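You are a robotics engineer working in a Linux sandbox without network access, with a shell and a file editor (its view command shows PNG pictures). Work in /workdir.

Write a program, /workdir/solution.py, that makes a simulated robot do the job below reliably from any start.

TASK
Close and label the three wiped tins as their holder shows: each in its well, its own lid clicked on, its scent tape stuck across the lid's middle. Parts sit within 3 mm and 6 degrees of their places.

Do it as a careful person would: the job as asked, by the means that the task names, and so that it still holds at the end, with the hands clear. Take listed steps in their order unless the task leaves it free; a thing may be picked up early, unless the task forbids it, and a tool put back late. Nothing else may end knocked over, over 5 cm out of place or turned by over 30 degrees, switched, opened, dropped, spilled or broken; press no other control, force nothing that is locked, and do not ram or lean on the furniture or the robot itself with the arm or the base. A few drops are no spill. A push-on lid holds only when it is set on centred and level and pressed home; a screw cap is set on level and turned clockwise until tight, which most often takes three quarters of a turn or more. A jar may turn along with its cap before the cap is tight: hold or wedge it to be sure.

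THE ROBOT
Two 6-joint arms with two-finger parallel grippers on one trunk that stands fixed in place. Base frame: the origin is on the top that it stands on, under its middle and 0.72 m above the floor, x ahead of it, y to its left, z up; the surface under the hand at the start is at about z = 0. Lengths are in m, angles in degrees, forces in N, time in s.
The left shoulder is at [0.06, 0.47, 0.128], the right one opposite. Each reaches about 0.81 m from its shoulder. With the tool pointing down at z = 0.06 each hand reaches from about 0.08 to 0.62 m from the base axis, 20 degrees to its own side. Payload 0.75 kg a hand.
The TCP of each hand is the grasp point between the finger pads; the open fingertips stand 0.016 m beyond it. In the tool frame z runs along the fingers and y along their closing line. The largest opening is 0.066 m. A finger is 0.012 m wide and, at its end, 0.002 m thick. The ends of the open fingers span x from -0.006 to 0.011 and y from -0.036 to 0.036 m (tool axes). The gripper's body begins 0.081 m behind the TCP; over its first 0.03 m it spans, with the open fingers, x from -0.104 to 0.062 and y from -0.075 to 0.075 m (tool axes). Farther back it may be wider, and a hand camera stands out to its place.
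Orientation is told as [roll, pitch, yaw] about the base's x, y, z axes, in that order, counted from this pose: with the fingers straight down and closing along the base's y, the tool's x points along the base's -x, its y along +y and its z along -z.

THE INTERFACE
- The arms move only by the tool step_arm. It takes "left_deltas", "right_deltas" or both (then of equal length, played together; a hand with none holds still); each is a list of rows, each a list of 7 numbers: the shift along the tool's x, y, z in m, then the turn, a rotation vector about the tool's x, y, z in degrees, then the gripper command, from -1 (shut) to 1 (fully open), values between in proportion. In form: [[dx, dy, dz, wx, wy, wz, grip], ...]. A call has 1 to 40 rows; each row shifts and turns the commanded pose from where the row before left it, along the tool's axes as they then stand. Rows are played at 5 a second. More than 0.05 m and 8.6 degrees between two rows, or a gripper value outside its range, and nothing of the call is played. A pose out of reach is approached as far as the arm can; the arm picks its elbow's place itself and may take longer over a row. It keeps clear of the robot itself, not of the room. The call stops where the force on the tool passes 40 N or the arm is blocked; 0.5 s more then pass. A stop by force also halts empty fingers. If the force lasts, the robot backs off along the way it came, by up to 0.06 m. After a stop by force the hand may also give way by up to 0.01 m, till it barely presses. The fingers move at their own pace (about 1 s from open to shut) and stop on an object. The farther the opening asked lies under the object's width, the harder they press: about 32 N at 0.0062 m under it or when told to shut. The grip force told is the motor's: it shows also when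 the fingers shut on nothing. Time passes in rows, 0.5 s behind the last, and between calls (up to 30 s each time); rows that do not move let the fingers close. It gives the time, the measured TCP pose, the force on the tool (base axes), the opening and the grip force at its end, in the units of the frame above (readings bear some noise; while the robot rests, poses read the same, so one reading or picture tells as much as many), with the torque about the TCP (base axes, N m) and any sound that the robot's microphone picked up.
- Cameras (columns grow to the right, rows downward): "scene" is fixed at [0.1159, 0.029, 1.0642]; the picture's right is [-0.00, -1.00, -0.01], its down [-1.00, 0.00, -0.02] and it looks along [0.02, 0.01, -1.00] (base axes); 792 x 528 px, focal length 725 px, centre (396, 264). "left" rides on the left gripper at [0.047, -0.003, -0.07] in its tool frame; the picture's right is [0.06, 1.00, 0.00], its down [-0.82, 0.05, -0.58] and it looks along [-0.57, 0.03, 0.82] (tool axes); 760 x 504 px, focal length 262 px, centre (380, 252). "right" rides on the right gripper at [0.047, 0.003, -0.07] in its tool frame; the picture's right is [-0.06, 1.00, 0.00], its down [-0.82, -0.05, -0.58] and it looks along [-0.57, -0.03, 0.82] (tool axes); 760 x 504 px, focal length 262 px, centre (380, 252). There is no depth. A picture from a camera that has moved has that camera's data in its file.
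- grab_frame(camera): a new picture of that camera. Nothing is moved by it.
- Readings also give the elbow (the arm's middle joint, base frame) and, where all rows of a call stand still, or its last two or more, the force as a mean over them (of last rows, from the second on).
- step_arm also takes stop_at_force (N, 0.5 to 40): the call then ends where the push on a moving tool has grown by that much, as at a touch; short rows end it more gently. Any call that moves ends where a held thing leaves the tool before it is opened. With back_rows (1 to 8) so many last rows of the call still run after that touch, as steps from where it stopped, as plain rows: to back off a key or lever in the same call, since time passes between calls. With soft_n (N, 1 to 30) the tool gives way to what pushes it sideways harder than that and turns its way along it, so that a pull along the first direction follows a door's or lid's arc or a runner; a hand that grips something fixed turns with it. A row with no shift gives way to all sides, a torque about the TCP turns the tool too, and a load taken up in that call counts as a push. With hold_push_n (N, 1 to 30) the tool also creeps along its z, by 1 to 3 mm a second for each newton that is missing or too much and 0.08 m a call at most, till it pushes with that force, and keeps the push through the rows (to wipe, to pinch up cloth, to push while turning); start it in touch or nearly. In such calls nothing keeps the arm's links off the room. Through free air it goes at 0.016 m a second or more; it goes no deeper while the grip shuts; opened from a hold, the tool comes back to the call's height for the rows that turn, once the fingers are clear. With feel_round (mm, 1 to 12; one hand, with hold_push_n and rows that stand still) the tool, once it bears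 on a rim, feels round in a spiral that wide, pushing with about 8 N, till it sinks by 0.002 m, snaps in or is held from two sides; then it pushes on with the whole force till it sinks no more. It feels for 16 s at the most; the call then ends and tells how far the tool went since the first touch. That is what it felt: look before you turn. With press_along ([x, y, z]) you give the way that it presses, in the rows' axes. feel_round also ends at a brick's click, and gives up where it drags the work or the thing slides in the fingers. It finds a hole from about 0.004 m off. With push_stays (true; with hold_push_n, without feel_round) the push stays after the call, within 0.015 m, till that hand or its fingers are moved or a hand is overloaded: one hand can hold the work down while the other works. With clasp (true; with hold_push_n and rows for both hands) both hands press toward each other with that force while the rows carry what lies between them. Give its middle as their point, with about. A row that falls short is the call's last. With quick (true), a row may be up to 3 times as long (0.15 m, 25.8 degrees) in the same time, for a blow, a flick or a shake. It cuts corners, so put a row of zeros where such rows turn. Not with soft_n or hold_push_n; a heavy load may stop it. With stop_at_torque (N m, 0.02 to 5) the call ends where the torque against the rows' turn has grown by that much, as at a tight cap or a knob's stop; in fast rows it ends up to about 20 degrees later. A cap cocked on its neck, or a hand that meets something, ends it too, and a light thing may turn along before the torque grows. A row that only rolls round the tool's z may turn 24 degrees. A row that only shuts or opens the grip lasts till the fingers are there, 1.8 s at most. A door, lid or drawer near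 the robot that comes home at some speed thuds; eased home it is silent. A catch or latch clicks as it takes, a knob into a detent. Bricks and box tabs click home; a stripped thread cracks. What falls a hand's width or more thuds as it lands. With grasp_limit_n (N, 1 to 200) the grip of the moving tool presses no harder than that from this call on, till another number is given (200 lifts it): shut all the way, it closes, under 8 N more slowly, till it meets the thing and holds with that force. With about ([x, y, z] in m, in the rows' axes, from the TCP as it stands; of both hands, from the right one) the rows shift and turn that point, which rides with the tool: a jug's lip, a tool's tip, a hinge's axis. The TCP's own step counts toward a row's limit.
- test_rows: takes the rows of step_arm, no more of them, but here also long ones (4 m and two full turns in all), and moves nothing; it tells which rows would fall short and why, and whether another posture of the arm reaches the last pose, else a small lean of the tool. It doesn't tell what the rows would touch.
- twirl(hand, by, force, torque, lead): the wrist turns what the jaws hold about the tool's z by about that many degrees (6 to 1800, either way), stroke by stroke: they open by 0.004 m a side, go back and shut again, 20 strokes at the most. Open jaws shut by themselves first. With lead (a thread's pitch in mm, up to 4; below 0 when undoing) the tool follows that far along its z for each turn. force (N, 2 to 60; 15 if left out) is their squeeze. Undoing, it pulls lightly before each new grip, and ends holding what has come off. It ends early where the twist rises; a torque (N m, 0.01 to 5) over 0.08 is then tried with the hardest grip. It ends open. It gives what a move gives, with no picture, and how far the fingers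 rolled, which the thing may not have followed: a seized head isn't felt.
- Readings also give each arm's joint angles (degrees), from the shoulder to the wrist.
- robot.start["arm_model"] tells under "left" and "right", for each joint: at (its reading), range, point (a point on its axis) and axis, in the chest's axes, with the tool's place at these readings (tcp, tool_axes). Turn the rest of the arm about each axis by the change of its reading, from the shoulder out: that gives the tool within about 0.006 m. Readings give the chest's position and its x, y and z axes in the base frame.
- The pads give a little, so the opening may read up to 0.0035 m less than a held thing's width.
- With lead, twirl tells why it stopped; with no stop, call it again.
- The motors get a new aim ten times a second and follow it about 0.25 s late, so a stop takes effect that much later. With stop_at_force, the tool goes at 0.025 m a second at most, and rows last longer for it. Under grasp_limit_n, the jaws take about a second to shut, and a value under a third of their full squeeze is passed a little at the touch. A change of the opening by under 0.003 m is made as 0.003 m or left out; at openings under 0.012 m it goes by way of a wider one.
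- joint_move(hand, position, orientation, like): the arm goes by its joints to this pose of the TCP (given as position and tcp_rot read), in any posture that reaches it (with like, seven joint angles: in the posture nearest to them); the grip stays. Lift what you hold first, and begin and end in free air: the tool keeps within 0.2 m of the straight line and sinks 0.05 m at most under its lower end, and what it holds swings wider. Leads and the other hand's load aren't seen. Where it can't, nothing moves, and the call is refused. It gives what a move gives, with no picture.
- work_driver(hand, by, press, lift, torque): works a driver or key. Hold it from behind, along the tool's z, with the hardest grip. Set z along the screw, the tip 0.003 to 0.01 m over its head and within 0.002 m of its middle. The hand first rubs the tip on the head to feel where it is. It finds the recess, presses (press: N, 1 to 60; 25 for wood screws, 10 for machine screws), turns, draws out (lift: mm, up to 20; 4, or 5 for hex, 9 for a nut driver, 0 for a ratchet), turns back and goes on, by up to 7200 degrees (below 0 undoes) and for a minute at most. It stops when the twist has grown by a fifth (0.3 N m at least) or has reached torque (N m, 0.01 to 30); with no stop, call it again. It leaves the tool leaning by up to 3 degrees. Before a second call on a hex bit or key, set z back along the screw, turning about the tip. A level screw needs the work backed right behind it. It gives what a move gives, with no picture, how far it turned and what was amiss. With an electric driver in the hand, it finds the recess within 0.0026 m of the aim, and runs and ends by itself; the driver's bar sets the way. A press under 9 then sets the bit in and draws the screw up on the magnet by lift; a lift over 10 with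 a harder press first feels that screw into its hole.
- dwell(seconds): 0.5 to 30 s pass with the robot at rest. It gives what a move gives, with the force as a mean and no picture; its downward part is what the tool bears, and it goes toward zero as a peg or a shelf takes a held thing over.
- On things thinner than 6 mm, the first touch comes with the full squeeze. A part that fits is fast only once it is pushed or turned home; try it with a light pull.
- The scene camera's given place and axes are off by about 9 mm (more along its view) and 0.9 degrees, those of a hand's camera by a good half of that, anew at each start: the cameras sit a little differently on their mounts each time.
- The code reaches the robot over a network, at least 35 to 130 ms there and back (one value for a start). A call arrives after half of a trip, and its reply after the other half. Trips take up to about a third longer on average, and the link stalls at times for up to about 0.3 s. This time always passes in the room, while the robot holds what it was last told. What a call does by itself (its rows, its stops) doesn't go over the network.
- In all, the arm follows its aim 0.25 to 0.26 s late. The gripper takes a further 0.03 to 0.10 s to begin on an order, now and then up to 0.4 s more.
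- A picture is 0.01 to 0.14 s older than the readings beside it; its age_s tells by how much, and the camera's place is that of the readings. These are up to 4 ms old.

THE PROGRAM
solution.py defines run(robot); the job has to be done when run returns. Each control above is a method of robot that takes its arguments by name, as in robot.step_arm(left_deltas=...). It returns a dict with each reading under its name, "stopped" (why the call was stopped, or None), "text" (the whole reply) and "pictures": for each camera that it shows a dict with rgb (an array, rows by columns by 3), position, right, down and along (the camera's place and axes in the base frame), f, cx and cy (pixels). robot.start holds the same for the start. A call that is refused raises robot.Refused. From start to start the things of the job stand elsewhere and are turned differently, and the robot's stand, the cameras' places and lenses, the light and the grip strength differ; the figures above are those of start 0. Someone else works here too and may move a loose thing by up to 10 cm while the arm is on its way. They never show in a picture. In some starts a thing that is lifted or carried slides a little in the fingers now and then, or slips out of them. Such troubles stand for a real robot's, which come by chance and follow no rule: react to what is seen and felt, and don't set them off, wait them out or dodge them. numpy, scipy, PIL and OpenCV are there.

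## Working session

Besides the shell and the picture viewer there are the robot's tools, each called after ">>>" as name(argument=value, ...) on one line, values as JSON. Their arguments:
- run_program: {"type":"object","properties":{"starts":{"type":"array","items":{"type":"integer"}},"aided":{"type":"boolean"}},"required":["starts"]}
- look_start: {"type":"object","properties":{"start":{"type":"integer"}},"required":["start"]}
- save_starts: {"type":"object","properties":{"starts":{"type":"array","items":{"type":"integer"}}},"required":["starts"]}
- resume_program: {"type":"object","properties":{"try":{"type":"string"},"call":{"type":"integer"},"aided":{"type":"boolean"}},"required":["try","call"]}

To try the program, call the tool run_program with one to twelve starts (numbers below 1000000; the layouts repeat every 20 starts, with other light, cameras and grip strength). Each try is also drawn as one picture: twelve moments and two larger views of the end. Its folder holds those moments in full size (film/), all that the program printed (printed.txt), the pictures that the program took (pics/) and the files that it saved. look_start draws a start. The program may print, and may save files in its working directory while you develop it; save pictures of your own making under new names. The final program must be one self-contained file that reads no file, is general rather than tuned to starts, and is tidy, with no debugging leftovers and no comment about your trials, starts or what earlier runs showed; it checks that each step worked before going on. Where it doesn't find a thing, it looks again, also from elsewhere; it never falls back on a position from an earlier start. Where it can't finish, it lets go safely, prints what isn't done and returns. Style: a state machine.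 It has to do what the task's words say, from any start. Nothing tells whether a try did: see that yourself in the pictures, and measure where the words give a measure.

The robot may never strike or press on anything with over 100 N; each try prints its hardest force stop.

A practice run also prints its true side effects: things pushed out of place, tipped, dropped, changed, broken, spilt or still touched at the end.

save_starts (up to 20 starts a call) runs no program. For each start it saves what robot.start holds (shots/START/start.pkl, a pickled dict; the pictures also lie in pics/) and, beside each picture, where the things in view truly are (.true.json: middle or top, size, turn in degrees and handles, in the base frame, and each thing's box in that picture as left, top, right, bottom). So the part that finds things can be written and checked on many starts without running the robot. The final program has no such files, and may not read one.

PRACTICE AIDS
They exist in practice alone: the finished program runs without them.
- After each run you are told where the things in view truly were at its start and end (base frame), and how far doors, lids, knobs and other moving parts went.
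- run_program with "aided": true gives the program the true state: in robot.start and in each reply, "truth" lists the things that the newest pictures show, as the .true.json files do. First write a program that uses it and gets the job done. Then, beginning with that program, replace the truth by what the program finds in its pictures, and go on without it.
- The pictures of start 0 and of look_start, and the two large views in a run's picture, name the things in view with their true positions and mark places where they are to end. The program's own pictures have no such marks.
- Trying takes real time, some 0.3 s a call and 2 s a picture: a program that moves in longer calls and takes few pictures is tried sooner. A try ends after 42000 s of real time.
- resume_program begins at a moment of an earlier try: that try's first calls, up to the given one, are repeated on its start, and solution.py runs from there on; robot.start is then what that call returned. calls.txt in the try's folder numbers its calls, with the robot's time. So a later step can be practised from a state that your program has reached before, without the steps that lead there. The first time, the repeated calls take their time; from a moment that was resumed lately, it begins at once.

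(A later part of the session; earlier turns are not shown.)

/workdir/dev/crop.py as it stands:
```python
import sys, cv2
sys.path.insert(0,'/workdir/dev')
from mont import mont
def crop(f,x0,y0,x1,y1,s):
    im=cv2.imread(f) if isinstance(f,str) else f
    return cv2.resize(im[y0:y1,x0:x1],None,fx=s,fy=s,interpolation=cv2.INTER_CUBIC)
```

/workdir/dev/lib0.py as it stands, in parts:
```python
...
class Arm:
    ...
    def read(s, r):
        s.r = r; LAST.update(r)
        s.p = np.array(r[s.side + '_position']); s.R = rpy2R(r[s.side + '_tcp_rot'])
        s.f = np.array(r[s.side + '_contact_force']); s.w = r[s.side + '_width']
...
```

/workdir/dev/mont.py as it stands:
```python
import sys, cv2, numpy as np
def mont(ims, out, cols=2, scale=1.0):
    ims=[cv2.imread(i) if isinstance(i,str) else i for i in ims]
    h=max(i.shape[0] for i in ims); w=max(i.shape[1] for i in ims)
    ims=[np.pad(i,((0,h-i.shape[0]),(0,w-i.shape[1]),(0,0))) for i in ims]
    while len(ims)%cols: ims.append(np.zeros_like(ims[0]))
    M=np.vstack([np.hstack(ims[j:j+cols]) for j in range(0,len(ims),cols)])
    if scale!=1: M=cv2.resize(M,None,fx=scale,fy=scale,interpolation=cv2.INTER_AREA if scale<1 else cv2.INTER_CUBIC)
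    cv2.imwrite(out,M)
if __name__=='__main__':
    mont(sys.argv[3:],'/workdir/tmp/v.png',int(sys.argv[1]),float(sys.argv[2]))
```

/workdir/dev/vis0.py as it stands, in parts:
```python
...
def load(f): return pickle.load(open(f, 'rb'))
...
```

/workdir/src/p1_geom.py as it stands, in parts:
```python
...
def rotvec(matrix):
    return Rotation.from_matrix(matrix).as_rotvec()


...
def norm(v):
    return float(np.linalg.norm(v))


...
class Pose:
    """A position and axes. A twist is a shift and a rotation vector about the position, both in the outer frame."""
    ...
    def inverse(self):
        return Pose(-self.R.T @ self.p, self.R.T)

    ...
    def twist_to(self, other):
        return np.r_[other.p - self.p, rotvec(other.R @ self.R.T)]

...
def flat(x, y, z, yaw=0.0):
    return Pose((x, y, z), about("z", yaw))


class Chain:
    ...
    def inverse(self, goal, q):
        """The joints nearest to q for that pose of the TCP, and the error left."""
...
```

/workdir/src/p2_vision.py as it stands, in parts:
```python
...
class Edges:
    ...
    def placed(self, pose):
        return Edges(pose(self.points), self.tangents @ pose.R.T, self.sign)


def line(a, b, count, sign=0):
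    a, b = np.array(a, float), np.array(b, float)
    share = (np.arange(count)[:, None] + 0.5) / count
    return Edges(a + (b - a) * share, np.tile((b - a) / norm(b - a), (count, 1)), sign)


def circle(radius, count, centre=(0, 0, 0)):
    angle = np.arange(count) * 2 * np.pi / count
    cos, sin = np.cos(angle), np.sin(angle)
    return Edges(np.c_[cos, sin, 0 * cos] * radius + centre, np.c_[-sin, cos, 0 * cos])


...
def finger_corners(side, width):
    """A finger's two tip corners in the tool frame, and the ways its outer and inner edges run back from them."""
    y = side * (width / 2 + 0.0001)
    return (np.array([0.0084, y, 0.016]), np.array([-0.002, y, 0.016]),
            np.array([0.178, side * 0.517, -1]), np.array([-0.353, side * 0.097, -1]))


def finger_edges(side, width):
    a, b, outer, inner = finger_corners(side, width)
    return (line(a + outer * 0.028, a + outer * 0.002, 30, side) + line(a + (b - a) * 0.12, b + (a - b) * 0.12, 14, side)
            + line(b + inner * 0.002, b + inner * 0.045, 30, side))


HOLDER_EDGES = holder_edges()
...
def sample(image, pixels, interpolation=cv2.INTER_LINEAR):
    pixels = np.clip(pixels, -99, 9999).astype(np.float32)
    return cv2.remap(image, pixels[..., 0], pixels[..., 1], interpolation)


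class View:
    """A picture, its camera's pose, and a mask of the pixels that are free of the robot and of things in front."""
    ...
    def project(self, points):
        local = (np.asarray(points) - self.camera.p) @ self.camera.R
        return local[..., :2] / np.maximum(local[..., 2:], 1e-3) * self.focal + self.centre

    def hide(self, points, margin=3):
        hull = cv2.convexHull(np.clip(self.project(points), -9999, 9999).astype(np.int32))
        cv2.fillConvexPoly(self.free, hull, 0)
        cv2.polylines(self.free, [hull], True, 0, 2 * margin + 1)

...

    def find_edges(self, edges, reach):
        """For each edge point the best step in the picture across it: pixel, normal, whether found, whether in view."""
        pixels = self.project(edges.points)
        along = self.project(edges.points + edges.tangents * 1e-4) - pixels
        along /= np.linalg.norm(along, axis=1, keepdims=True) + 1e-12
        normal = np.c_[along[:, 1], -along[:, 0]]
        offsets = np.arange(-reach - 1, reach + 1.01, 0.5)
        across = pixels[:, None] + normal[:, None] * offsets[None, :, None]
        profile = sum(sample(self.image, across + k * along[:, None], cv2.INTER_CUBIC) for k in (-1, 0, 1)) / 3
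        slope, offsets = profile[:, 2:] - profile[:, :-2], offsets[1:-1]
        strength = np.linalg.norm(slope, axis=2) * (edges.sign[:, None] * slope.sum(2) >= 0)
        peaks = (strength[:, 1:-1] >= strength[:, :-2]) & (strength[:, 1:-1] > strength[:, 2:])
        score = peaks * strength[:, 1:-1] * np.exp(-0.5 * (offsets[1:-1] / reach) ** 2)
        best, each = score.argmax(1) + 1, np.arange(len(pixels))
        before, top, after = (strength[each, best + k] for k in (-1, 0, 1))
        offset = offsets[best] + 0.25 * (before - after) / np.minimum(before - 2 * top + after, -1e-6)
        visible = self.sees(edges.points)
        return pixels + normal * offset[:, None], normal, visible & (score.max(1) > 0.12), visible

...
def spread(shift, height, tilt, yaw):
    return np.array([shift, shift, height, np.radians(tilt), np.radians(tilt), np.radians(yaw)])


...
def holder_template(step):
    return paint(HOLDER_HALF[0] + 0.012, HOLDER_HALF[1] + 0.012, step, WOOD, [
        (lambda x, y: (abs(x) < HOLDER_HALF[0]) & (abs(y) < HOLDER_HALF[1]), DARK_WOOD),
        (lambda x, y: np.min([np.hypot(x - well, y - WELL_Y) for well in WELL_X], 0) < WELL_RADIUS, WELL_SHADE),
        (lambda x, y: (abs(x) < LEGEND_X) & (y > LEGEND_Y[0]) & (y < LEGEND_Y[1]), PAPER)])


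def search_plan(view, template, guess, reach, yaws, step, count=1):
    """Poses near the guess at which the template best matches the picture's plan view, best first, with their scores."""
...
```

```bash
cd /workdir && cat dev/vis0.py; cat dev/e5.py; ls runs/008_start1 runs/009_start1; python3 -c "
import pickle
d=pickle.load(open('runs/008_start1/left00.pkl','rb'))
import json
print(d.keys()); 
for t in (d['truth']['things'] if isinstance(d['truth'],dict) else d['truth']): print(t)
print(d['read'].keys())
"
```

```text
import numpy as np, cv2, pickle, sys
from scipy.spatial.transform import Rotation as Rot
sys.path.insert(0,'/workdir/dev')
from mont import mont
from crop import crop
class Cam:
    def __init__(s, pic):
        s.rgb = np.asarray(pic['rgb']); s.p = np.array(pic['position'], float)
        R = np.array([pic['right'], pic['down'], pic['along']], float).T
        u, _, v = np.linalg.svd(R); s.R = u @ v
        s.f, s.c = pic['f'], np.array([pic['cx'], pic['cy']]) - 0.5
    def proj(s, X):
        Y = (np.asarray(X) - s.p) @ s.R
        return Y[..., :2] / Y[..., 2:] * s.f + s.c
    def ray(s, uv):
        uv = np.asarray(uv, float)
        return np.concatenate([(uv - s.c) / s.f, np.ones(uv.shape[:-1] + (1,))], -1) @ s.R.T
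    def back(s, uv, z):
        d = s.ray(uv); return s.p + d * ((z - s.p[2]) / d[..., 2:])
    def rect(s, o, yaw, z, w, h, res):
        a = np.radians(yaw); ex = np.array([np.cos(a), np.sin(a), 0]); ey = np.array([-np.sin(a), np.cos(a), 0])
        U, V = np.meshgrid(np.arange(-w / 2, w / 2, res), np.arange(h / 2, -h / 2, -res))
        X = np.array([o[0], o[1], z]) + U[..., None] * ex + V[..., None] * ey
        uv = s.proj(X).astype(np.float32)
        return cv2.remap(s.rgb, uv[..., 0], uv[..., 1], cv2.INTER_CUBIC)
def load(f): return pickle.load(open(f, 'rb'))
from scipy.optimize import least_squares
R0 = np.diag([-1., 1., -1.])
def rpy2R(r): return Rot.from_euler('xyz', r, degrees=True).as_matrix() @ R0
def Rz(a): return Rot.from_euler('z', a, degrees=True).as_matrix()
def seg(a, b, n):
    a, b = np.array(a, float), np.array(b, float); t = (np.arange(n) + .5)[:, None] / n
    return a + (b - a) * t, np.tile((b - a) / np.linalg.norm(b - a), (n, 1))
def ring(c, r, n):
    a = np.arange(n) * 2 * np.pi / n; z = 0 * a
    return np.array(c) + r * np.c_[np.cos(a), np.sin(a), z], np.c_[-np.sin(a), np.cos(a), z]
def cat(parts): return [np.concatenate(x) for x in zip(*parts)]
def prep(c):
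    c.img = cv2.GaussianBlur(np.sqrt(c.rgb.astype(np.float32) + 4), (0, 0), 0.7)
    g = cv2.GaussianBlur(c.rgb, (0, 0), 1.5)
    c.mask = np.zeros(c.rgb.shape[:2], np.uint8)
def normals(c, P, T):
    uv = c.proj(P); t = c.proj(P + T * 1e-4) - uv; t /= np.linalg.norm(t, axis=1, keepdims=True)
    return uv, t, np.c_[t[:, 1], -t[:, 0]]
def search(c, uv, t, n, reach, sign=None):
    s = np.arange(-reach - 1, reach + 1.01, 0.5)
    prof = 0
    for k in (-1, 0, 1):
        q = (uv[:, None] + n[:, None] * s[None, :, None] + k * t[:, None]).astype(np.float32)
        prof = prof + cv2.remap(c.img, q[..., 0], q[..., 1], cv2.INTER_CUBIC, borderMode=cv2.BORDER_REPLICATE) / 3
    d = prof[:, 2:] - prof[:, :-2]; s = s[1:-1]
    m = np.linalg.norm(d, axis=2)
    if sign is not None: m = np.where(sign[:, None] * d.sum(2) >= 0, m, 0)
    pk = (m[:, 1:-1] >= m[:, :-2]) & (m[:, 1:-1] > m[:, 2:])
    sc = np.where(pk, m[:, 1:-1], 0) * np.exp(-0.5 * (s[1:-1] / reach) ** 2)
    i = sc.argmax(1) + 1; k = np.arange(len(uv))
    a, b, e = m[k, i - 1], m[k, i], m[k, i + 1]
    off = s[i] + 0.25 * (a - e) / np.minimum(a - 2 * b + e, -1e-6)
    h, w = c.mask.shape
    ins = (uv[:, 0] > 3) & (uv[:, 0] < w - 4) & (uv[:, 1] > 3) & (uv[:, 1] < h - 4)
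    ins[ins] = c.mask[uv[ins, 1].astype(int), uv[ins, 0].astype(int)] == 0
    ok = (sc.max(1) > 0.15) & ins
    return uv + n * off[:, None], ok, b
def fmask(c):
    m = np.zeros(c.mask.shape, np.uint8)
    cv2.fillPoly(m, [np.array([[0, 265], [296, 178], [310, 230], [200, 504], [0, 504]]), np.array([[760, 265], [462, 175], [455, 240], [560, 504], [760, 504]])], 1)
    c.mask = m
def moved(c, x, p0, R0_):
    c.p = p0 + x[:3]; c.R = Rot.from_rotvec(x[3:6]).as_matrix() @ R0_
def fitcam(c, P, T, sign, reaches):
    for reach in reaches:
        uv, t, n = normals(c, P, T); q, ok, st = search(c, uv, t, n, reach, sign)
        p0, R1 = c.p.copy(), c.R.copy()
        def res(x):
            moved(c, x, p0, R1); return np.r_[((c.proj(P[ok]) - q[ok]) * n[ok]).sum(1), x[:3] * 30, x[3:] * 10]
        r = least_squares(res, np.zeros(6), loss='cauchy', f_scale=max(reach / 5, 0.4), x_scale=[.001] * 3 + [.005] * 3, diff_step=None)
        e = res(r.x)[:-6]
    return q, ok, n, e
def draw(c, P, s=1, col=(0, 255, 0), im=None):
    if im is None: im = cv2.resize(c.rgb[..., ::-1], None, fx=s, fy=s, interpolation=cv2.INTER_CUBIC)
    for u in c.proj(P):
        if abs(u).max() < 3000: cv2.circle(im, tuple(np.round((u + .5) * s - .5).astype(int)), 1 if s>1.5 else 0, col, -1)
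    return im
def fitcam(c, P, T, sign, reaches, prior=None):
    p0, Rp = prior or (c.p.copy(), c.R.copy())
    for reach in reaches:
        uv, t, n = normals(c, P, T); q, ok, st = search(c, uv, t, n, reach, sign)
        if ok.sum() < 20: return q, ok, n, np.ones(1), 0
        for it in range(4):
            Y = (P[ok] - c.p) @ c.R
            e = ((c.proj(P[ok]) - q[ok]) * n[ok]).sum(1)
            g = np.c_[n[ok], -(n[ok] * Y[:, :2]).sum(1) / Y[:, 2]] * (c.f / Y[:, 2:]) @ c.R.T
            J = np.c_[-g, np.cross(g, P[ok] - c.p)]
            k = max(reach / (2 + 1.5 * it), 0.4); w = 1 / (1 + (e / k) ** 2) / k ** 2 / 8
            x0 = np.r_[c.p - p0, Rot.from_matrix(c.R @ Rp.T).as_rotvec()]; W = 1 / np.array([.03] * 3 + [.06] * 3) ** 2
            x = -np.linalg.solve(J.T @ (J * w[:, None]) + np.diag(W), J.T @ (w * e) + W * x0)
            moved(c, x, c.p, c.R)
    e = ((c.proj(P[ok]) - q[ok]) * n[ok]).sum(1)
    return q, ok, n, e, np.exp(-(e / .6) ** 2).sum()
def mncc(I, M, T):
    f = lambda a, b: cv2.matchTemplate(a, b, cv2.TM_CCORR)
    one = np.ones_like(T); n = f(M, one) + 1e-3
    si, st = f(I * M, one), f(M, T)
    cov = f(I * M, T) - si * st / n
    return cov / np.sqrt(np.maximum(f(I * I * M, one) - si * si / n, 1e-3) * np.maximum(f(M, T * T) - st * st / n, 1e-3)) * (n / T.size) ** 0.25
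def _proj(s, X):
    Y = (np.asarray(X) - s.p) @ s.R; x = Y[..., :2] / Y[..., 2:]
    r2 = (x * x).sum(-1, keepdims=True)
    return x * (1 + s.k1 * r2) * s.f + s.c
Cam.proj = _proj; Cam.k1 = 0.
def run(robot):
    VERB[0] = False; log = []
    H = np.array(truth(robot.start, 'tin holder')[0]['centre'])
    pickle.dump({k: v for k, v in robot.start.items()}, open('start.pkl', 'wb'))
    rng = np.random.default_rng(int(H[1] * 1000))
    A = dict(left=Arm(robot, 'left'), right=Arm(robot, 'right'))
    park = dict(left=[0.25, 0.45, 0.22], right=[0.25, -0.4, 0.22])
    for s in A: A[s].go(park[s], rpy2R([0, 0, 0]))
    snap(robot, 'scene', 'scene')
    for side, a in list(A.items())[1:]:
        K = Chain(robot.start, side); sg = 1 if side == 'left' else -1; n = 0
        q = np.radians(a.r[side + '_joint angles'])[K.keep]; qn = K.ik(np.array([0.25, sg * .1, .2]), R0, q)
        for trial in range(3000):
            if n >= 20: break
            if n < 2: R = rpy2R([25, 8, 0]); d = (0.29, 0.22)[n]
            elif side == 'right' and n > 7: R = tapeR(rng.uniform(-10, 70), rng.uniform(35, 70)); d = rng.uniform(.2, .3)
            else: R = rpy2R([rng.uniform(-25, 25), rng.uniform(-30, 25), -sg * rng.uniform(-20, 90)]); d = rng.uniform(.2, .33)
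            ray = R @ np.array([rng.uniform(-.15, .05) if n >= 2 else -.07, rng.uniform(-.5, .5) * (n >= 2), 1]); ray /= np.linalg.norm(ray)
            p = H - ray * d - R @ [0.047, 0, -0.07]
            qc = K.ik(p, R, qn); w = p - 0.2 * R[:, 2]
            if p[2] < 0.125 or p[0] > 0.33 or np.hypot(*w[:2]) < 0.14 or w[0] < 0.05 or np.linalg.norm(K.fk(qc)[0] - p) > 1e-4 or qc[2] < 0.45 or abs(qc[4]) < 0.35 or abs(qc[3]) > 1.7 or abs(qc[5]) > 2.6: continue
            sign = rng.choice([-1, 1], 6); p1, R1, _ = K.fk(qc - sign * np.radians([1.5, 3.8, 2.2, 2, 2, 2]))
            try: r = robot.joint_move(hand=side, position=list(p1), orientation=[float(v) for v in R2rpy(R1)], like=[float(v) for v in np.insert(np.degrees(qc), 2, 0)])
            except robot.Refused: continue
            a.read(r); a.cp, a.cR = p1, R1; q1 = K.ik(a.p, a.R, qc)
            a.go(p, R, step=0.02, hold=2); q = K.ik(a.p, a.R, qc)
            log.append(dict(side=side, qc=qc, q=q, q1=q1, sign=sign, tau=K.fk(q)[2].T @ np.r_[a.f, a.r[side + '_ft_torque']], stop=a.r['stopped']))
            snap(robot, side, f'{side}{n:02d}'); n += 1
        a.go(a.cp + [0, 0, 0.05]); a.go(park[side], R0)
    pickle.dump(log, open('log.pkl', 'wb'))
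runs/008_start1:
calls.txt
film
film.png
left00.pkl
left01.pkl
left02.pkl
left03.pkl
left04.pkl
left05.pkl
left06.pkl
left07.pkl
left08.pkl
left09.pkl
left10.pkl
left11.pkl
left12.pkl
left13.pkl
left14.pkl
left15.pkl
left16.pkl
left17.pkl
log.pkl
pics
printed.txt
scene.pkl
solution.py
start.pkl

runs/009_start1:
calls.txt
film
film.png
log.pkl
pics
printed.txt
right00.pkl
right01.pkl
right02.pkl
right03.pkl
right04.pkl
right05.pkl
right06.pkl
right07.pkl
right08.pkl
right09.pkl
right10.pkl
right11.pkl
right12.pkl
right13.pkl
right14.pkl
right15.pkl
right16.pkl
right17.pkl
right18.pkl
right19.pkl
scene.pkl
solution.py
start.pkl
dict_keys(['pic', 'truth', 'read', 'cam'])
{'name': 'tin holder', 'centre': [0.256, 0.071, 0.011], 'size': [0.25, 0.1, 0.022], 'yaw': -82.0, 'tilt': 0, 'foot_top_z': [0.0, 0.022]}
{'name': 'wiped tin', 'centre': [0.329, 0.396, 0.023], 'size': [0.056, 0.056, 0.038], 'yaw': -95.0, 'tilt': 0, 'foot_top_z': [0.004, 0.042]}
{'name': 'scent tape', 'centre': [0.244, -0.202, 0.07], 'size': [0.048, 0.018, 0.0], 'yaw': 8.0, 'tilt': 0, 'foot_top_z': [0.07, 0.071]}
{'name': 'wiped tin', 'centre': [0.323, 0.32, 0.023], 'size': [0.056, 0.056, 0.038], 'yaw': -95.0, 'tilt': 0, 'foot_top_z': [0.004, 0.042]}
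{'name': 'scent tape', 'centre': [0.236, -0.107, 0.07], 'size': [0.048, 0.018, 0.0], 'yaw': 1.0, 'tilt': 0, 'foot_top_z': [0.07, 0.071]}
{'name': 'wiped tin', 'centre': [0.335, 0.472, 0.023], 'size': [0.056, 0.056, 0.038], 'yaw': -95.0, 'tilt': 0, 'foot_top_z': [0.004, 0.042]}
{'name': 'scent tape', 'centre': [0.24, -0.154, 0.07], 'size': [0.048, 0.018, 0.0], 'yaw': 6.0, 'tilt': 0, 'foot_top_z': [0.07, 0.071]}
{'name': 'push lid', 'centre': [0.243, 0.326, 0.01], 'size': [0.058, 0.058, 0.012], 'yaw': -95.0, 'tilt': 0, 'foot_top_z': [0.004, 0.016]}
{'name': 'push lid', 'centre': [0.255, 0.478, 0.01], 'size': [0.058, 0.058, 0.012], 'yaw': -95.0, 'tilt': 0, 'foot_top_z': [0.004, 0.016]}
{'name': 'push lid', 'centre': [0.249, 0.402, 0.01], 'size': [0.058, 0.058, 0.012], 'yaw': -95.0, 'tilt': 0, 'foot_top_z': [0.004, 0.016]}
{'name': 'fresh tissue', 'centre': [0.329, -0.4, 0.001], 'corners': [[0.382, -0.356, 0.0], [0.28, -0.345, 0.001], [0.27, -0.444, 0.0], [0.373, -0.455, 0.0]], 'top_z': 0.003, 'own_corners': [[0.28, -0.345, 0.001], [0.27, -0.444, 0.0], [0.373, -0.455, 0.0], [0.382, -0.356, 0.0]], 'lies_open': 1.0}
{'name': 'scale power button', 'centre': [0.457, 0.067, 0.024], 'handles': [[0.457, 0.067, 0.025]], 'moves': 'slides', 'axis': [0.15, 0.02, -0.99], 'now': -0.0, 'shut_open': [0.0, 0.001]}
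{'name': 'scale tare button', 'centre': [0.46, 0.05, 0.024], 'handles': [[0.459, 0.05, 0.025]], 'moves': 'slides', 'axis': [0.15, 0.02, -0.99], 'now': -0.0, 'shut_open': [0.0, 0.001]}
{'name': 'scale light button', 'centre': [0.462, 0.033, 0.024], 'handles': [[0.462, 0.033, 0.025]], 'moves': 'slides', 'axis': [0.15, 0.02, -0.99], 'now': -0.0, 'shut_open': [0.0, 0.001]}
{'name': 'crumpled tissue', 'centre': [0.355, 0.224, 0.009], 'corners': [[0.382, 0.194, 0.0], [0.372, 0.258, 0.007], [0.328, 0.26, 0.006], [0.336, 0.195, 0.004]], 'top_z': 0.02, 'own_corners': [[0.328, 0.26, 0.006], [0.334, 0.197, 0.0], [0.382, 0.194, 0.0], [0.376, 0.249, 0.001]], 'lies_open': 0.61}
{'name': 'spoon', 'centre': [0.34, -0.285, 0.009], 'size': [0.189, 0.039, 0.018], 'yaw': 6.0, 'tilt': 0, 'foot_top_z': [0.0, 0.018], 'handles': [[0.314, -0.288, 0.008]]}
dict_keys(['stopped', 'text', 't', 'left_position', 'left_tcp_rot', 'left_contact_force', 'left_ft_torque', 'left_width', 'left_gripper_force', 'left_joint angles', 'left_elbow', 'right_position', 'right_tcp_rot', 'right_contact_force', 'right_ft_torque', 'right_width', 'right_gripper_force', 'right_joint angles', 'right_elbow', 'chest position', 'chest axes', 'arm_model', "left joints allow a turn about the tool's z of", "right joints allow a turn about the tool's z of", 'left_mean force', 'right_mean force'])
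```

View /workdir/start0/pics/000_scene.png

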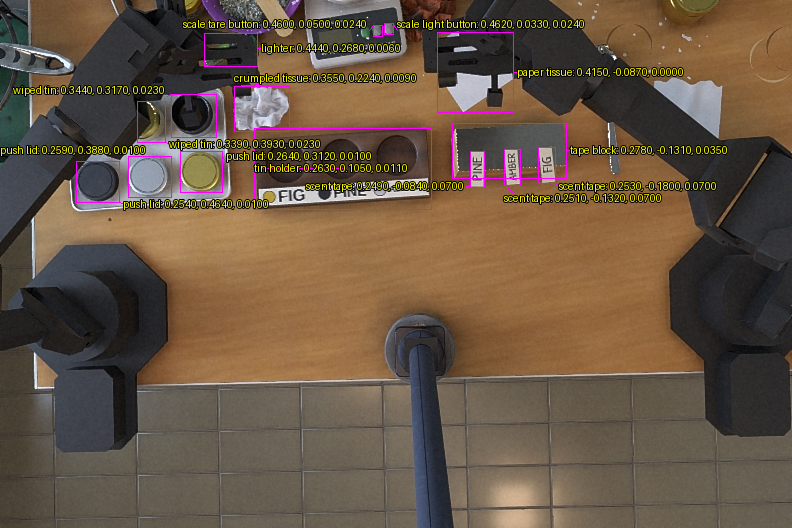

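```bash
cd /workdir && cat > dev/S.py <<'EOF'
# loads the src parts as one module
import glob, pickle, sys, os
sys.path.insert(0,'/workdir/dev')
_parts=sorted(glob.glob('/workdir/src/p*.py'))
exec(compile('\n\n'.join(open(f).read() for f in _parts),'/workdir/tmp/all.py','exec'))
open('/workdir/tmp/all.py','w').write('\n\n'.join(open(f).read() for f in _parts))
from mont import mont
from crop import crop
np.set_printoptions(precision=2,suppress=True,linewidth=170)
def load(f): return pickle.load(open(f,'rb'))
def things(T,name): 
    T=T['things'] if isinstance(T,dict) else T
    return [t for t in T if t['name']==name]
def rpy2R(r): return Rotation.from_euler('xyz',r,degrees=True).as_matrix()@DOWNWARD
def draw(view,P,s=1,col=(0,255,0),im=None):
    if im is None: im=cv2.resize(view.rgb[...,::-1],None,fx=s,fy=s,interpolation=cv2.INTER_CUBIC)
    for u in view.project(P):
        if abs(u).max()<3000: cv2.circle(im,tuple(int(v) for v in np.round((u+.5)*s-.5)),1 if s>2.5 else 0,col,-1)
    return im
EOF
cat > dev/b1.py <<'EOF'
from S import *
def fit_mount(pics, tcp, width):
    pic=dict(pics[-1]); pic['rgb']=np.max([p['rgb'] for p in pics],0)
    view=View(pic); view.camera=tcp.inverse()@view.camera
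    edges=finger_edges(-1,width)+finger_edges(1,width)
    level=cv2.GaussianBlur(np.clip(view.rgb.max(2).astype(np.float32),45,90),(0,0),1.5)
    shifts=np.stack(np.meshgrid(*[np.arange(-40,41,2)]*2),-1).reshape(-1,1,2)
    best=(-1e9,)
    for depth in np.arange(-.014,.0141,.002):
        pts=edges.points-view.camera.R[:,2]*depth
        px=view.project(pts); al=view.project(pts+edges.tangents*1e-4)-px; al/=np.linalg.norm(al,axis=1,keepdims=True)
        n=np.c_[al[:,1],-al[:,0]]*edges.sign[:,None]
        s=(sample(level,px+3*n+shifts)-sample(level,px-3*n+shifts)).sum(1); k=s.argmax()
        if s[k]>best[0]: best=(s[k],view.camera.R@np.r_[shifts[k,0]*(.085+depth)/view.focal,-depth])
    fit=view.fit(edges,Pose(best[1]),spread(.01,.01,.4,.4),(6,4,3,2),prior=Pose())
    return fit.pose.inverse()@view.camera, fit, view, edges
if __name__=='__main__':
    ims=[]
    for run,side in [('008_start1','left'),('008_start17','left'),('008_start20','left'),('009_start1','right'),('009_start20','right')]:
        D=[load(f) for f in sorted(glob.glob(f'runs/{run}/{side}*.pkl'))]
        for sub in (D[:2],D[2:5],D):
            r=sub[-1]['read']; tcp=Pose(r[side+'_position'],rpy2R(r[side+'_tcp_rot']))
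            m,fit,view,e=fit_mount([d['pic'] for d in sub],tcp,r[side+'_width'])
            print(run,fit.pose.p*1e3,np.degrees(rotvec(fit.pose.R)),round(fit.quality,2))
        ims.append(draw(view,fit.pose(e.points))[100:400,150:610])
    mont(ims,'tmp/v.png',3)
EOF
python3 dev/b1.py
```

```text
008_start1 [10.26  2.94 -8.61] [-0.03 -0.09  0.05] 0.15
008_start1 [  6.38   3.77 -12.54] [ 0.01 -0.03  0.02] 0.12
008_start1 [-9.74  6.98  1.81] [ 0.04 -0.04 -0.09] 0.2
008_start17 [-2.21 13.87 -7.98] [ 0.01 -0.05 -0.02] 0.18
008_start17 [  1.95   0.26 -21.15] [ 0.13  0.09 -0.35] 0.6
008_start17 [ -8.07   8.25 -11.85] [-0.13 -0.04  0.08] 0.28
008_start20 [-13.4   -0.35   4.38] [0.01 0.01 0.  ] 0.16
008_start20 [-13.8   -3.69   4.45] [ 0.12  0.01 -0.08] 0.2
008_start20 [ -7.33  14.23 -10.98] [ 0.02  0.03 -0.02] 0.14
009_start1 [-10.1   -0.28  -5.65] [ 0.01  0.   -0.03] 0.14
009_start1 [-15.01   2.01   3.58] [ 0.02  0.02 -0.05] 0.14
009_start1 [-8.55 10.29 16.7 ] [-0.01  0.03 -0.06] 0.2
009_start20 [19.36 -4.64 -3.39] [ 0.16 -0.04 -0.23] 0.29
009_start20 [-15.33   1.23   4.23] [-0.17 -0.    0.12] 0.22
009_start20 [-12.03   6.67   9.79] [ 0.16 -0.06 -0.31] 0.25
```

```bash
cd /workdir && python3 - <<'EOF'
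s=open('src/p2_vision.py').read()
s=s.replace("""    return (line(a + outer * 0.028, a + outer * 0.002, 30, side) + line(a + (b - a) * 0.12, b + (a - b) * 0.12, 14, side)
            + line(b + inner * 0.002, b + inner * 0.045, 30, side))""","""    return (line(a + outer * 0.028, a + outer * 0.002, 30, -side) + line(a + (b - a) * 0.12, b + (a - b) * 0.12, 14, -side)
            + line(b + inner * 0.002, b + inner * 0.045, 30, -side))""")
open('src/p2_vision.py','w').write(s)
EOF
python3 dev/b1.py
```

```text
008_start1 [-9.89 -2.34  3.03] [0.08 0.1  0.11] 0.97
008_start1 [-9.83 -2.82  2.96] [0.02 0.07 0.14] 0.97
008_start1 [-10.03  -2.58   2.82] [0.08 0.08 0.17] 0.98
008_start17 [-4.62  0.95 -2.84] [0.15 0.17 0.36] 0.93
008_start17 [-4.67  0.8  -3.05] [0.11 0.15 0.42] 0.95
008_start17 [-4.47  1.07 -3.2 ] [0.11 0.16 0.37] 0.95
008_start20 [ 1.02 -2.66 -8.07] [0.06 0.02 0.07] 0.96
008_start20 [ 0.83 -2.56 -8.08] [0.1  0.08 0.05] 0.97
008_start20 [ 1.17 -2.41 -7.96] [0.01 0.03 0.07] 0.97
009_start1 [ 5.75 -3.11  2.23] [-0.33  0.1  -0.17] 0.94
009_start1 [ 5.98 -3.23  2.07] [-0.27  0.16 -0.11] 0.93
009_start1 [ 8.31 -0.15 -7.18] [-0.38 -0.07  0.75] 0.75
009_start20 [-3.68  0.84 -1.02] [-0.08  0.03 -0.11] 0.96
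009_start20 [-3.9   0.95 -1.15] [-0.02  0.08 -0.12] 0.96
009_start20 [-3.63  1.06 -1.17] [-0.04  0.14 -0.12] 0.97
```

View /workdir/tmp/v.png

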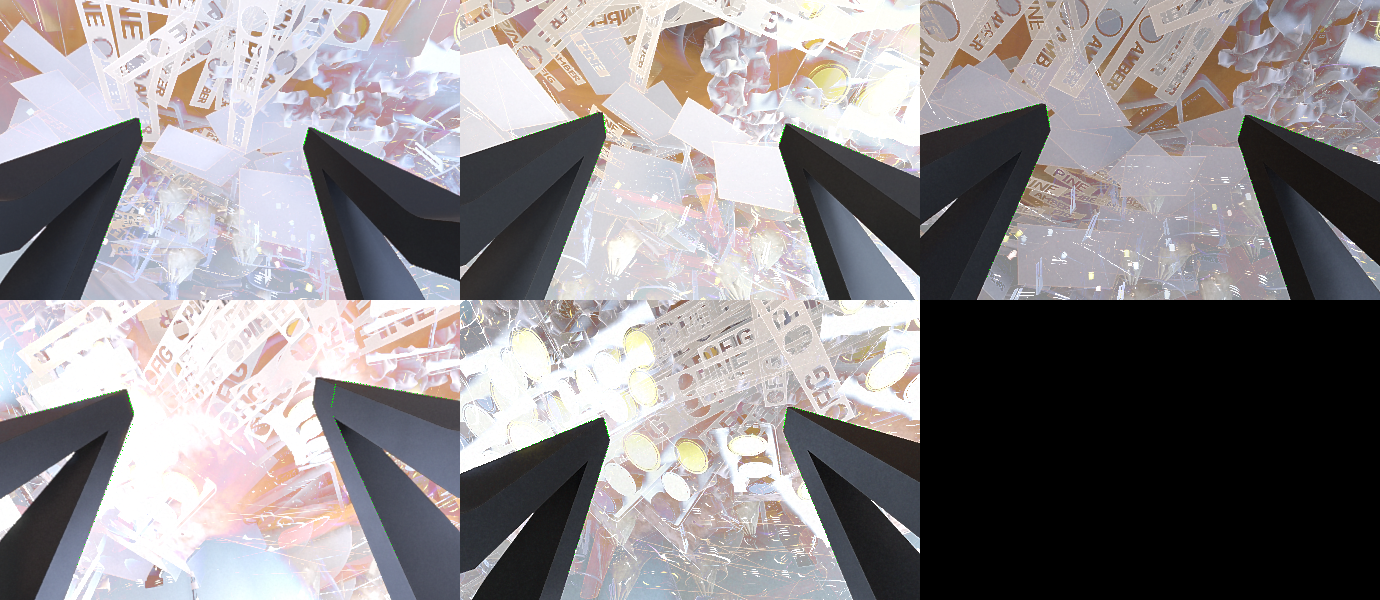

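```bash
cd /workdir && python3 - <<'EOF'
s=open('src/p2_vision.py').read()
s+='''

def calibrate_mount(pictures, tcp, width):
    """The hand camera's true pose in the tool frame, from the open fingers' outline; None if they aren't made out.

    The brightest value of each pixel over several pictures sets the black fingers off from any ground.
    """
    view = View(dict(pictures[-1], rgb=np.max([picture["rgb"] for picture in pictures], 0)))
    view.camera = tcp.inverse() @ view.camera
    edges = finger_edges(-1, width) + finger_edges(1, width)
    level = cv2.GaussianBlur(np.log(view.rgb.max(2).astype(np.float32) + 15), (0, 0), 1.5)
    shifts = np.stack(np.meshgrid(*[np.arange(-48, 49, 2)] * 2), -1).reshape(-1, 1, 2)
    guesses = []
    for depth in np.arange(-0.016, 0.0161, 0.002):
        pixels, _, normal = view.outline(edges.placed(Pose(-depth * view.camera.R[:, 2])))
        step = 3 * normal * edges.sign[:, None]
        contrast = sample(level, pixels + step + shifts) - sample(level, pixels - step + shifts)
        score = np.minimum(contrast, 0.7).sum(1)
        across = shifts[score.argmax(), 0] * (0.085 + depth) / view.focal
        guesses.append((score.max(), Pose(view.camera.R @ np.r_[across, -depth])))
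    fits = [view.fit(edges, guess, spread(0.01, 0.01, 0.4, 0.4), (6, 4, 3, 2), Pose())
            for _, guess in sorted(guesses, key=lambda item: -item[0])[:4]]
    best = max(fits, key=lambda fit: fit.agreeing)
    return best.pose.inverse() @ view.camera if best.quality > 0.8 else None


def finger_body(side, width):
    """Points whose hull holds a finger, as far as its own camera sees it."""
    a, b, outer, inner = finger_corners(side, width)
    thick = np.array([0, side * 0.002, 0])
    return np.array([a, b, a + thick, b + thick, a + outer * 0.06, b + inner * 0.095, b + inner * 0.095 + thick * 30])
'''
s=s.replace('''    def find_edges(self, edges, reach):
        """For each edge point the best step in the picture across it: pixel, normal, whether found, whether in view."""
        pixels = self.project(edges.points)
        along = self.project(edges.points + edges.tangents * 1e-4) - pixels
        along /= np.linalg.norm(along, axis=1, keepdims=True) + 1e-12
        normal = np.c_[along[:, 1], -along[:, 0]]
''','''    def outline(self, edges):
        """The edge points' pixels, with the directions along the edge and to its left."""
        pixels = self.project(edges.points)
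        along = self.project(edges.points + edges.tangents * 1e-4) - pixels
        along /= np.linalg.norm(along, axis=1, keepdims=True) + 1e-12
        return pixels, along, np.c_[along[:, 1], -along[:, 0]]

    def find_edges(self, edges, reach):
        """For each edge point the best step in the picture across it: pixel, normal, whether found, whether in view."""
        pixels, along, normal = self.outline(edges)
''')
open('src/p2_vision.py','w').write(s)
EOF
cat > dev/b2.py <<'EOF'
from S import *
import time
def mkview(d,side,mount):
    r=d['read']; tcp=Pose(r[side+'_position'],rpy2R(r[side+'_tcp_rot']))
    v=View(d['pic']); v.camera=tcp@mount
    for s in (-1,1): v.hide(tcp(finger_body(s,r[side+'_width'])),4)
    return v,tcp
if __name__=='__main__':
  out={}; ims=[]
  for run,side in [('008_start1','left'),('008_start17','left'),('008_start20','left'),('009_start1','right'),('009_start20','right')]:
    D=[load(f) for f in sorted(glob.glob(f'runs/{run}/{side}*.pkl'))]
    r=D[-1]['read']; tcp=Pose(r[side+'_position'],rpy2R(r[side+'_tcp_rot']))
    t0=time.time(); mount=calibrate_mount([d['pic'] for d in D],tcp,r[side+'_width']); print(run,mount.p*1e3,time.time()-t0)
    st=load(f'runs/{run}/start.pkl'); h=things(st['truth'],'tin holder')[0]; H=flat(*h['centre'][:2],HOLDER_TOP,h['yaw'])
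    L=[]
    for i,d in enumerate(D):
        v,tcp=mkview(d,side,mount); t0=time.time()
        c=search_plan(v,holder_template(.003),H,.05,range(-8,9,4),.003,3)
        best=None
        for sc,g in c[:2]:
            # scale ambiguity: slide the guess along the ray
            for k in (0.93,1,1.07):
                g2=Pose(v.camera.p+(g.p-v.camera.p)*k,g.R)
                f=v.fit(HOLDER_EDGES,g2,spread(.03,.03,5,8),(12,8,5,3,2))
                if best is None or f.agreeing>best.agreeing: best=f
        print('  ',i,round(c[0][0],2),round(best.quality,2),best.visible,H.twist_to(best.pose)*[1e3,1e3,1e3,57.3,57.3,57.3],np.sqrt(np.diag(np.linalg.inv(best.information+1e-3*np.eye(6))))*[1e3,1e3,1e3,57.3,57.3,57.3],round(time.time()-t0,2))
        L.append(dict(q=np.radians(d['read'][side+'_joint angles']),tcp=(tcp.p,tcp.R),fit=(best.pose.p,best.pose.R),info=best.information,quality=best.quality))
        if i in (0,9) and run[-1]!='7':
            im=draw(v,best.pose(HOLDER_EDGES.points)); im[v.free==0]//=2; im[v.free==0,2]+=60; ims.append(im)
    out[run]=dict(side=side,L=L,H=(H.p,H.R),mount=(mount.p,mount.R))
  pickle.dump(out,open('tmp/fits.pkl','wb')); mont(ims[:6],'tmp/v.png',3,.7)
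EOF
python3 dev/b2.py | cut -c1-110 | awk 'NR%2==1 || /start/'
```

```text
008_start1 [ 57.48  -1.23 -74.18] 0.1965482234954834
   1 0.82 0.92 424 [ 0.03 -0.79 -2.07 -0.55  0.   -2.9 ] [0.07 0.14 0.15 0.13 0.31 0.04] 0.12
   3 0.75 0.72 285 [ 0.63 -2.61 -5.38 -1.88  0.85 -2.31] [0.23 0.2  0.65 0.41 0.55 0.14] 0.12
   5 0.84 0.83 418 [-1.42 -2.62 -0.63  0.37 -0.28 -2.75] [0.15 0.15 0.22 0.15 0.2  0.1 ] 0.12
   7 0.84 0.86 391 [-4.14 -1.65 -1.9   0.56 -0.53 -2.55] [0.34 0.58 0.62 0.16 0.32 0.11] 0.12
   9 0.73 0.82 257 [ 0.96 -2.12 -2.76 -1.    0.48 -2.7 ] [0.19 0.19 0.61 0.37 0.67 0.14] 0.12
   11 0.84 0.94 323 [ 1.74 -5.17  0.51 -0.83 -0.58 -2.57] [0.12 0.28 0.5  0.19 0.55 0.09] 0.12
   13 0.82 0.89 311 [ 2.79 -2.85 -0.52 -0.39 -0.83 -2.62] [0.12 0.13 0.35 0.17 0.38 0.11] 0.12
   15 0.78 0.91 337 [ 3.47 -5.87 -3.43 -0.66  0.02 -2.76] [0.11 0.15 0.35 0.18 0.45 0.09] 0.12
   17 0.83 0.91 298 [ 1.19 -4.59  0.37 -1.26 -0.7  -2.24] [0.11 0.21 0.23 0.12 0.43 0.08] 0.12
008_start17 [ 52.3   -5.15 -68.15] 0.16974639892578125
   0 0.84 0.85 424 [10.88  6.86 -3.71  1.45 -1.62 -1.26] [0.1  0.19 0.28 0.23 0.55 0.06] 0.12
   2 0.73 0.78 291 [ 6.65  8.45 -8.29  1.26 -1.03 -1.04] [0.33 0.23 1.   0.41 0.6  0.17] 0.12
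   4 0.82 0.88 402 [12.46  0.8   2.03  0.97 -1.97 -1.62] [0.1  0.16 0.26 0.18 0.33 0.08] 0.12
   6 0.83 0.89 424 [15.5  -3.61  7.13  0.32 -2.02 -1.24] [0.18 0.21 0.35 0.27 0.29 0.14] 0.12
   8 0.86 0.89 420 [12.45  6.59 -2.51  0.96 -1.9  -1.13] [0.08 0.17 0.43 0.28 0.61 0.06] 0.12
   10 0.8 0.84 356 [ 4.04  3.46 -3.95  1.19 -2.01 -2.41] [0.07 0.12 0.25 0.14 0.31 0.06] 0.12
   12 0.86 0.93 412 [13.01  7.99 -3.45  1.12 -2.37 -1.1 ] [0.1  0.21 0.4  0.32 0.73 0.08] 0.12
   14 0.78 0.79 329 [ 7.8   9.71 -8.28  1.38 -1.23 -1.09] [0.28 0.36 1.06 0.36 0.71 0.14] 0.12
   16 0.73 0.79 343 [ 8.06  4.49 -3.34  1.96 -1.34 -1.63] [0.11 0.15 0.23 0.22 0.45 0.08] 0.12
008_start20 [ 46.53  -1.34 -63.18] 0.17063188552856445
   1 0.75 0.89 352 [-2.97 16.63  8.11  1.63  5.01 -0.82] [0.07 0.13 0.14 0.12 0.34 0.05] 0.12
   3 0.77 0.92 262 [ 2.2  23.64  3.8   3.32  4.2  -0.98] [0.2  0.22 0.6  0.5  0.49 0.2 ] 0.12
   5 0.8 0.88 292 [ 3.8  26.05 -2.49  3.4   3.9   0.65] [0.19 0.18 0.48 0.3  0.33 0.16] 0.12
   7 0.79 0.79 380 [ 7.26 33.6  -2.59  4.41  3.39  2.59] [0.13 0.2  0.2  0.17 0.18 0.11] 0.12
   9 0.75 0.91 250 [ 2.22 21.56  4.41  3.03  4.   -1.47] [0.18 0.21 0.57 0.5  0.54 0.18] 0.12
   11 0.8 0.94 328 [-1.54 16.67  4.46  1.07  3.63 -2.1 ] [0.08 0.16 0.38 0.32 0.61 0.07] 0.12
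   13 0.8 0.92 291 [-0.94 17.87  0.23  1.94  4.37 -0.98] [0.12 0.14 0.44 0.28 0.42 0.11] 0.12
   15 0.82 0.93 424 [-2.27 26.66  7.62  2.8   4.19 -1.97] [0.08 0.17 0.42 0.24 0.47 0.07] 0.12
   17 0.79 0.94 316 [ 1.46 22.88  4.86  2.82  4.27 -1.92] [0.14 0.2  0.52 0.43 0.54 0.14] 0.12
009_start1 [ 41.1    6.09 -72.59] 0.1718432903289795
   0 0.76 0.89 417 [  9.16  -5.38 -14.1   -2.4   -2.26   0.89] [0.1  0.17 0.43 0.23 0.51 0.06] 0.12
   2 0.63 0.95 307 [ 6.38 -1.67 -7.72 -1.93 -2.8   1.5 ] [0.1  0.3  0.48 0.22 0.45 0.1 ] 0.11
   4 0.74 0.91 376 [12.72 -3.06 -9.75 -1.65 -2.98  0.38] [0.09 0.18 0.47 0.21 0.58 0.07] 0.12
   6 0.81 0.83 372 [ 10.88  -3.16 -12.58  -2.21  -1.68   0.19] [0.12 0.18 0.44 0.26 0.64 0.08] 0.12
   8 0.69 0.93 273 [ 8.73  5.9   3.5  -0.91 -3.11  1.46] [0.16 0.5  0.94 0.35 0.47 0.1 ] 0.12
   10 0.67 0.91 322 [ 4.51  7.42  2.6  -0.77 -3.26  1.85] [0.11 0.29 0.53 0.24 0.38 0.08] 0.12
   12 0.64 0.8 339 [-0.3   7.44 -0.13 -1.08 -3.04  2.24] [0.09 0.28 0.43 0.21 0.39 0.07] 0.12
   14 0.74 0.95 272 [10.45  4.65  3.23 -0.87 -2.85  0.25] [0.12 0.16 0.6  0.35 0.54 0.11] 0.11
   16 0.71 0.95 281 [ 8.14  5.6   2.41 -0.99 -3.    1.23] [0.09 0.17 0.46 0.26 0.45 0.08] 0.12
   18 0.69 0.87 307 [ 6.94  7.51  4.08 -0.75 -3.22  1.65] [0.21 0.45 0.82 0.31 0.43 0.11] 0.12
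009_start20 [ 50.59   1.17 -69.36] 0.16005229949951172
   1 0.69 0.84 359 [ 1.72  1.53  3.08  0.1   1.88 -2.89] [0.07 0.09 0.17 0.11 0.34 0.05] 0.12
   3 0.72 0.93 283 [-0.36  1.44  1.91  0.57  0.81 -2.89] [0.1  0.14 0.28 0.18 0.55 0.07] 0.12
   5 0.82 0.8 401 [-2.21  0.05 -0.56  1.4   2.11 -2.83] [0.12 0.19 0.17 0.15 0.17 0.1 ] 0.12
   7 0.72 0.93 305 [-2.01  1.84  1.03  1.43  1.76 -2.76] [0.11 0.29 0.59 0.24 0.59 0.1 ] 0.12
   9 0.67 0.9 317 [ 0.55 -3.47 -3.13  1.48  2.42 -2.74] [0.08 0.15 0.33 0.17 0.33 0.06] 0.12
   11 0.76 0.97 297 [-4.53  0.88 -1.04  1.65  1.85 -2.62] [0.09 0.12 0.37 0.23 0.47 0.07] 0.11
   13 0.75 0.94 315 [-2.02 -2.48 -0.74  1.07  2.04 -2.94] [0.07 0.11 0.15 0.15 0.38 0.05] 0.12
   15 0.7 0.93 287 [-1.35 -3.58 -2.45  1.29  2.45 -2.77] [0.07 0.14 0.28 0.19 0.32 0.06] 0.12
   17 0.68 0.55 370 [ 0.3   8.96 -2.06 -0.73  2.1  -2.58] [0.1  0.23 0.38 0.17 0.41 0.08] 0.12
   19 0.78 0.97 304 [-4.32  3.04 -1.9   2.12  1.64 -2.38] [0.11 0.18 0.67 0.34 0.56 0.09] 0.12
```

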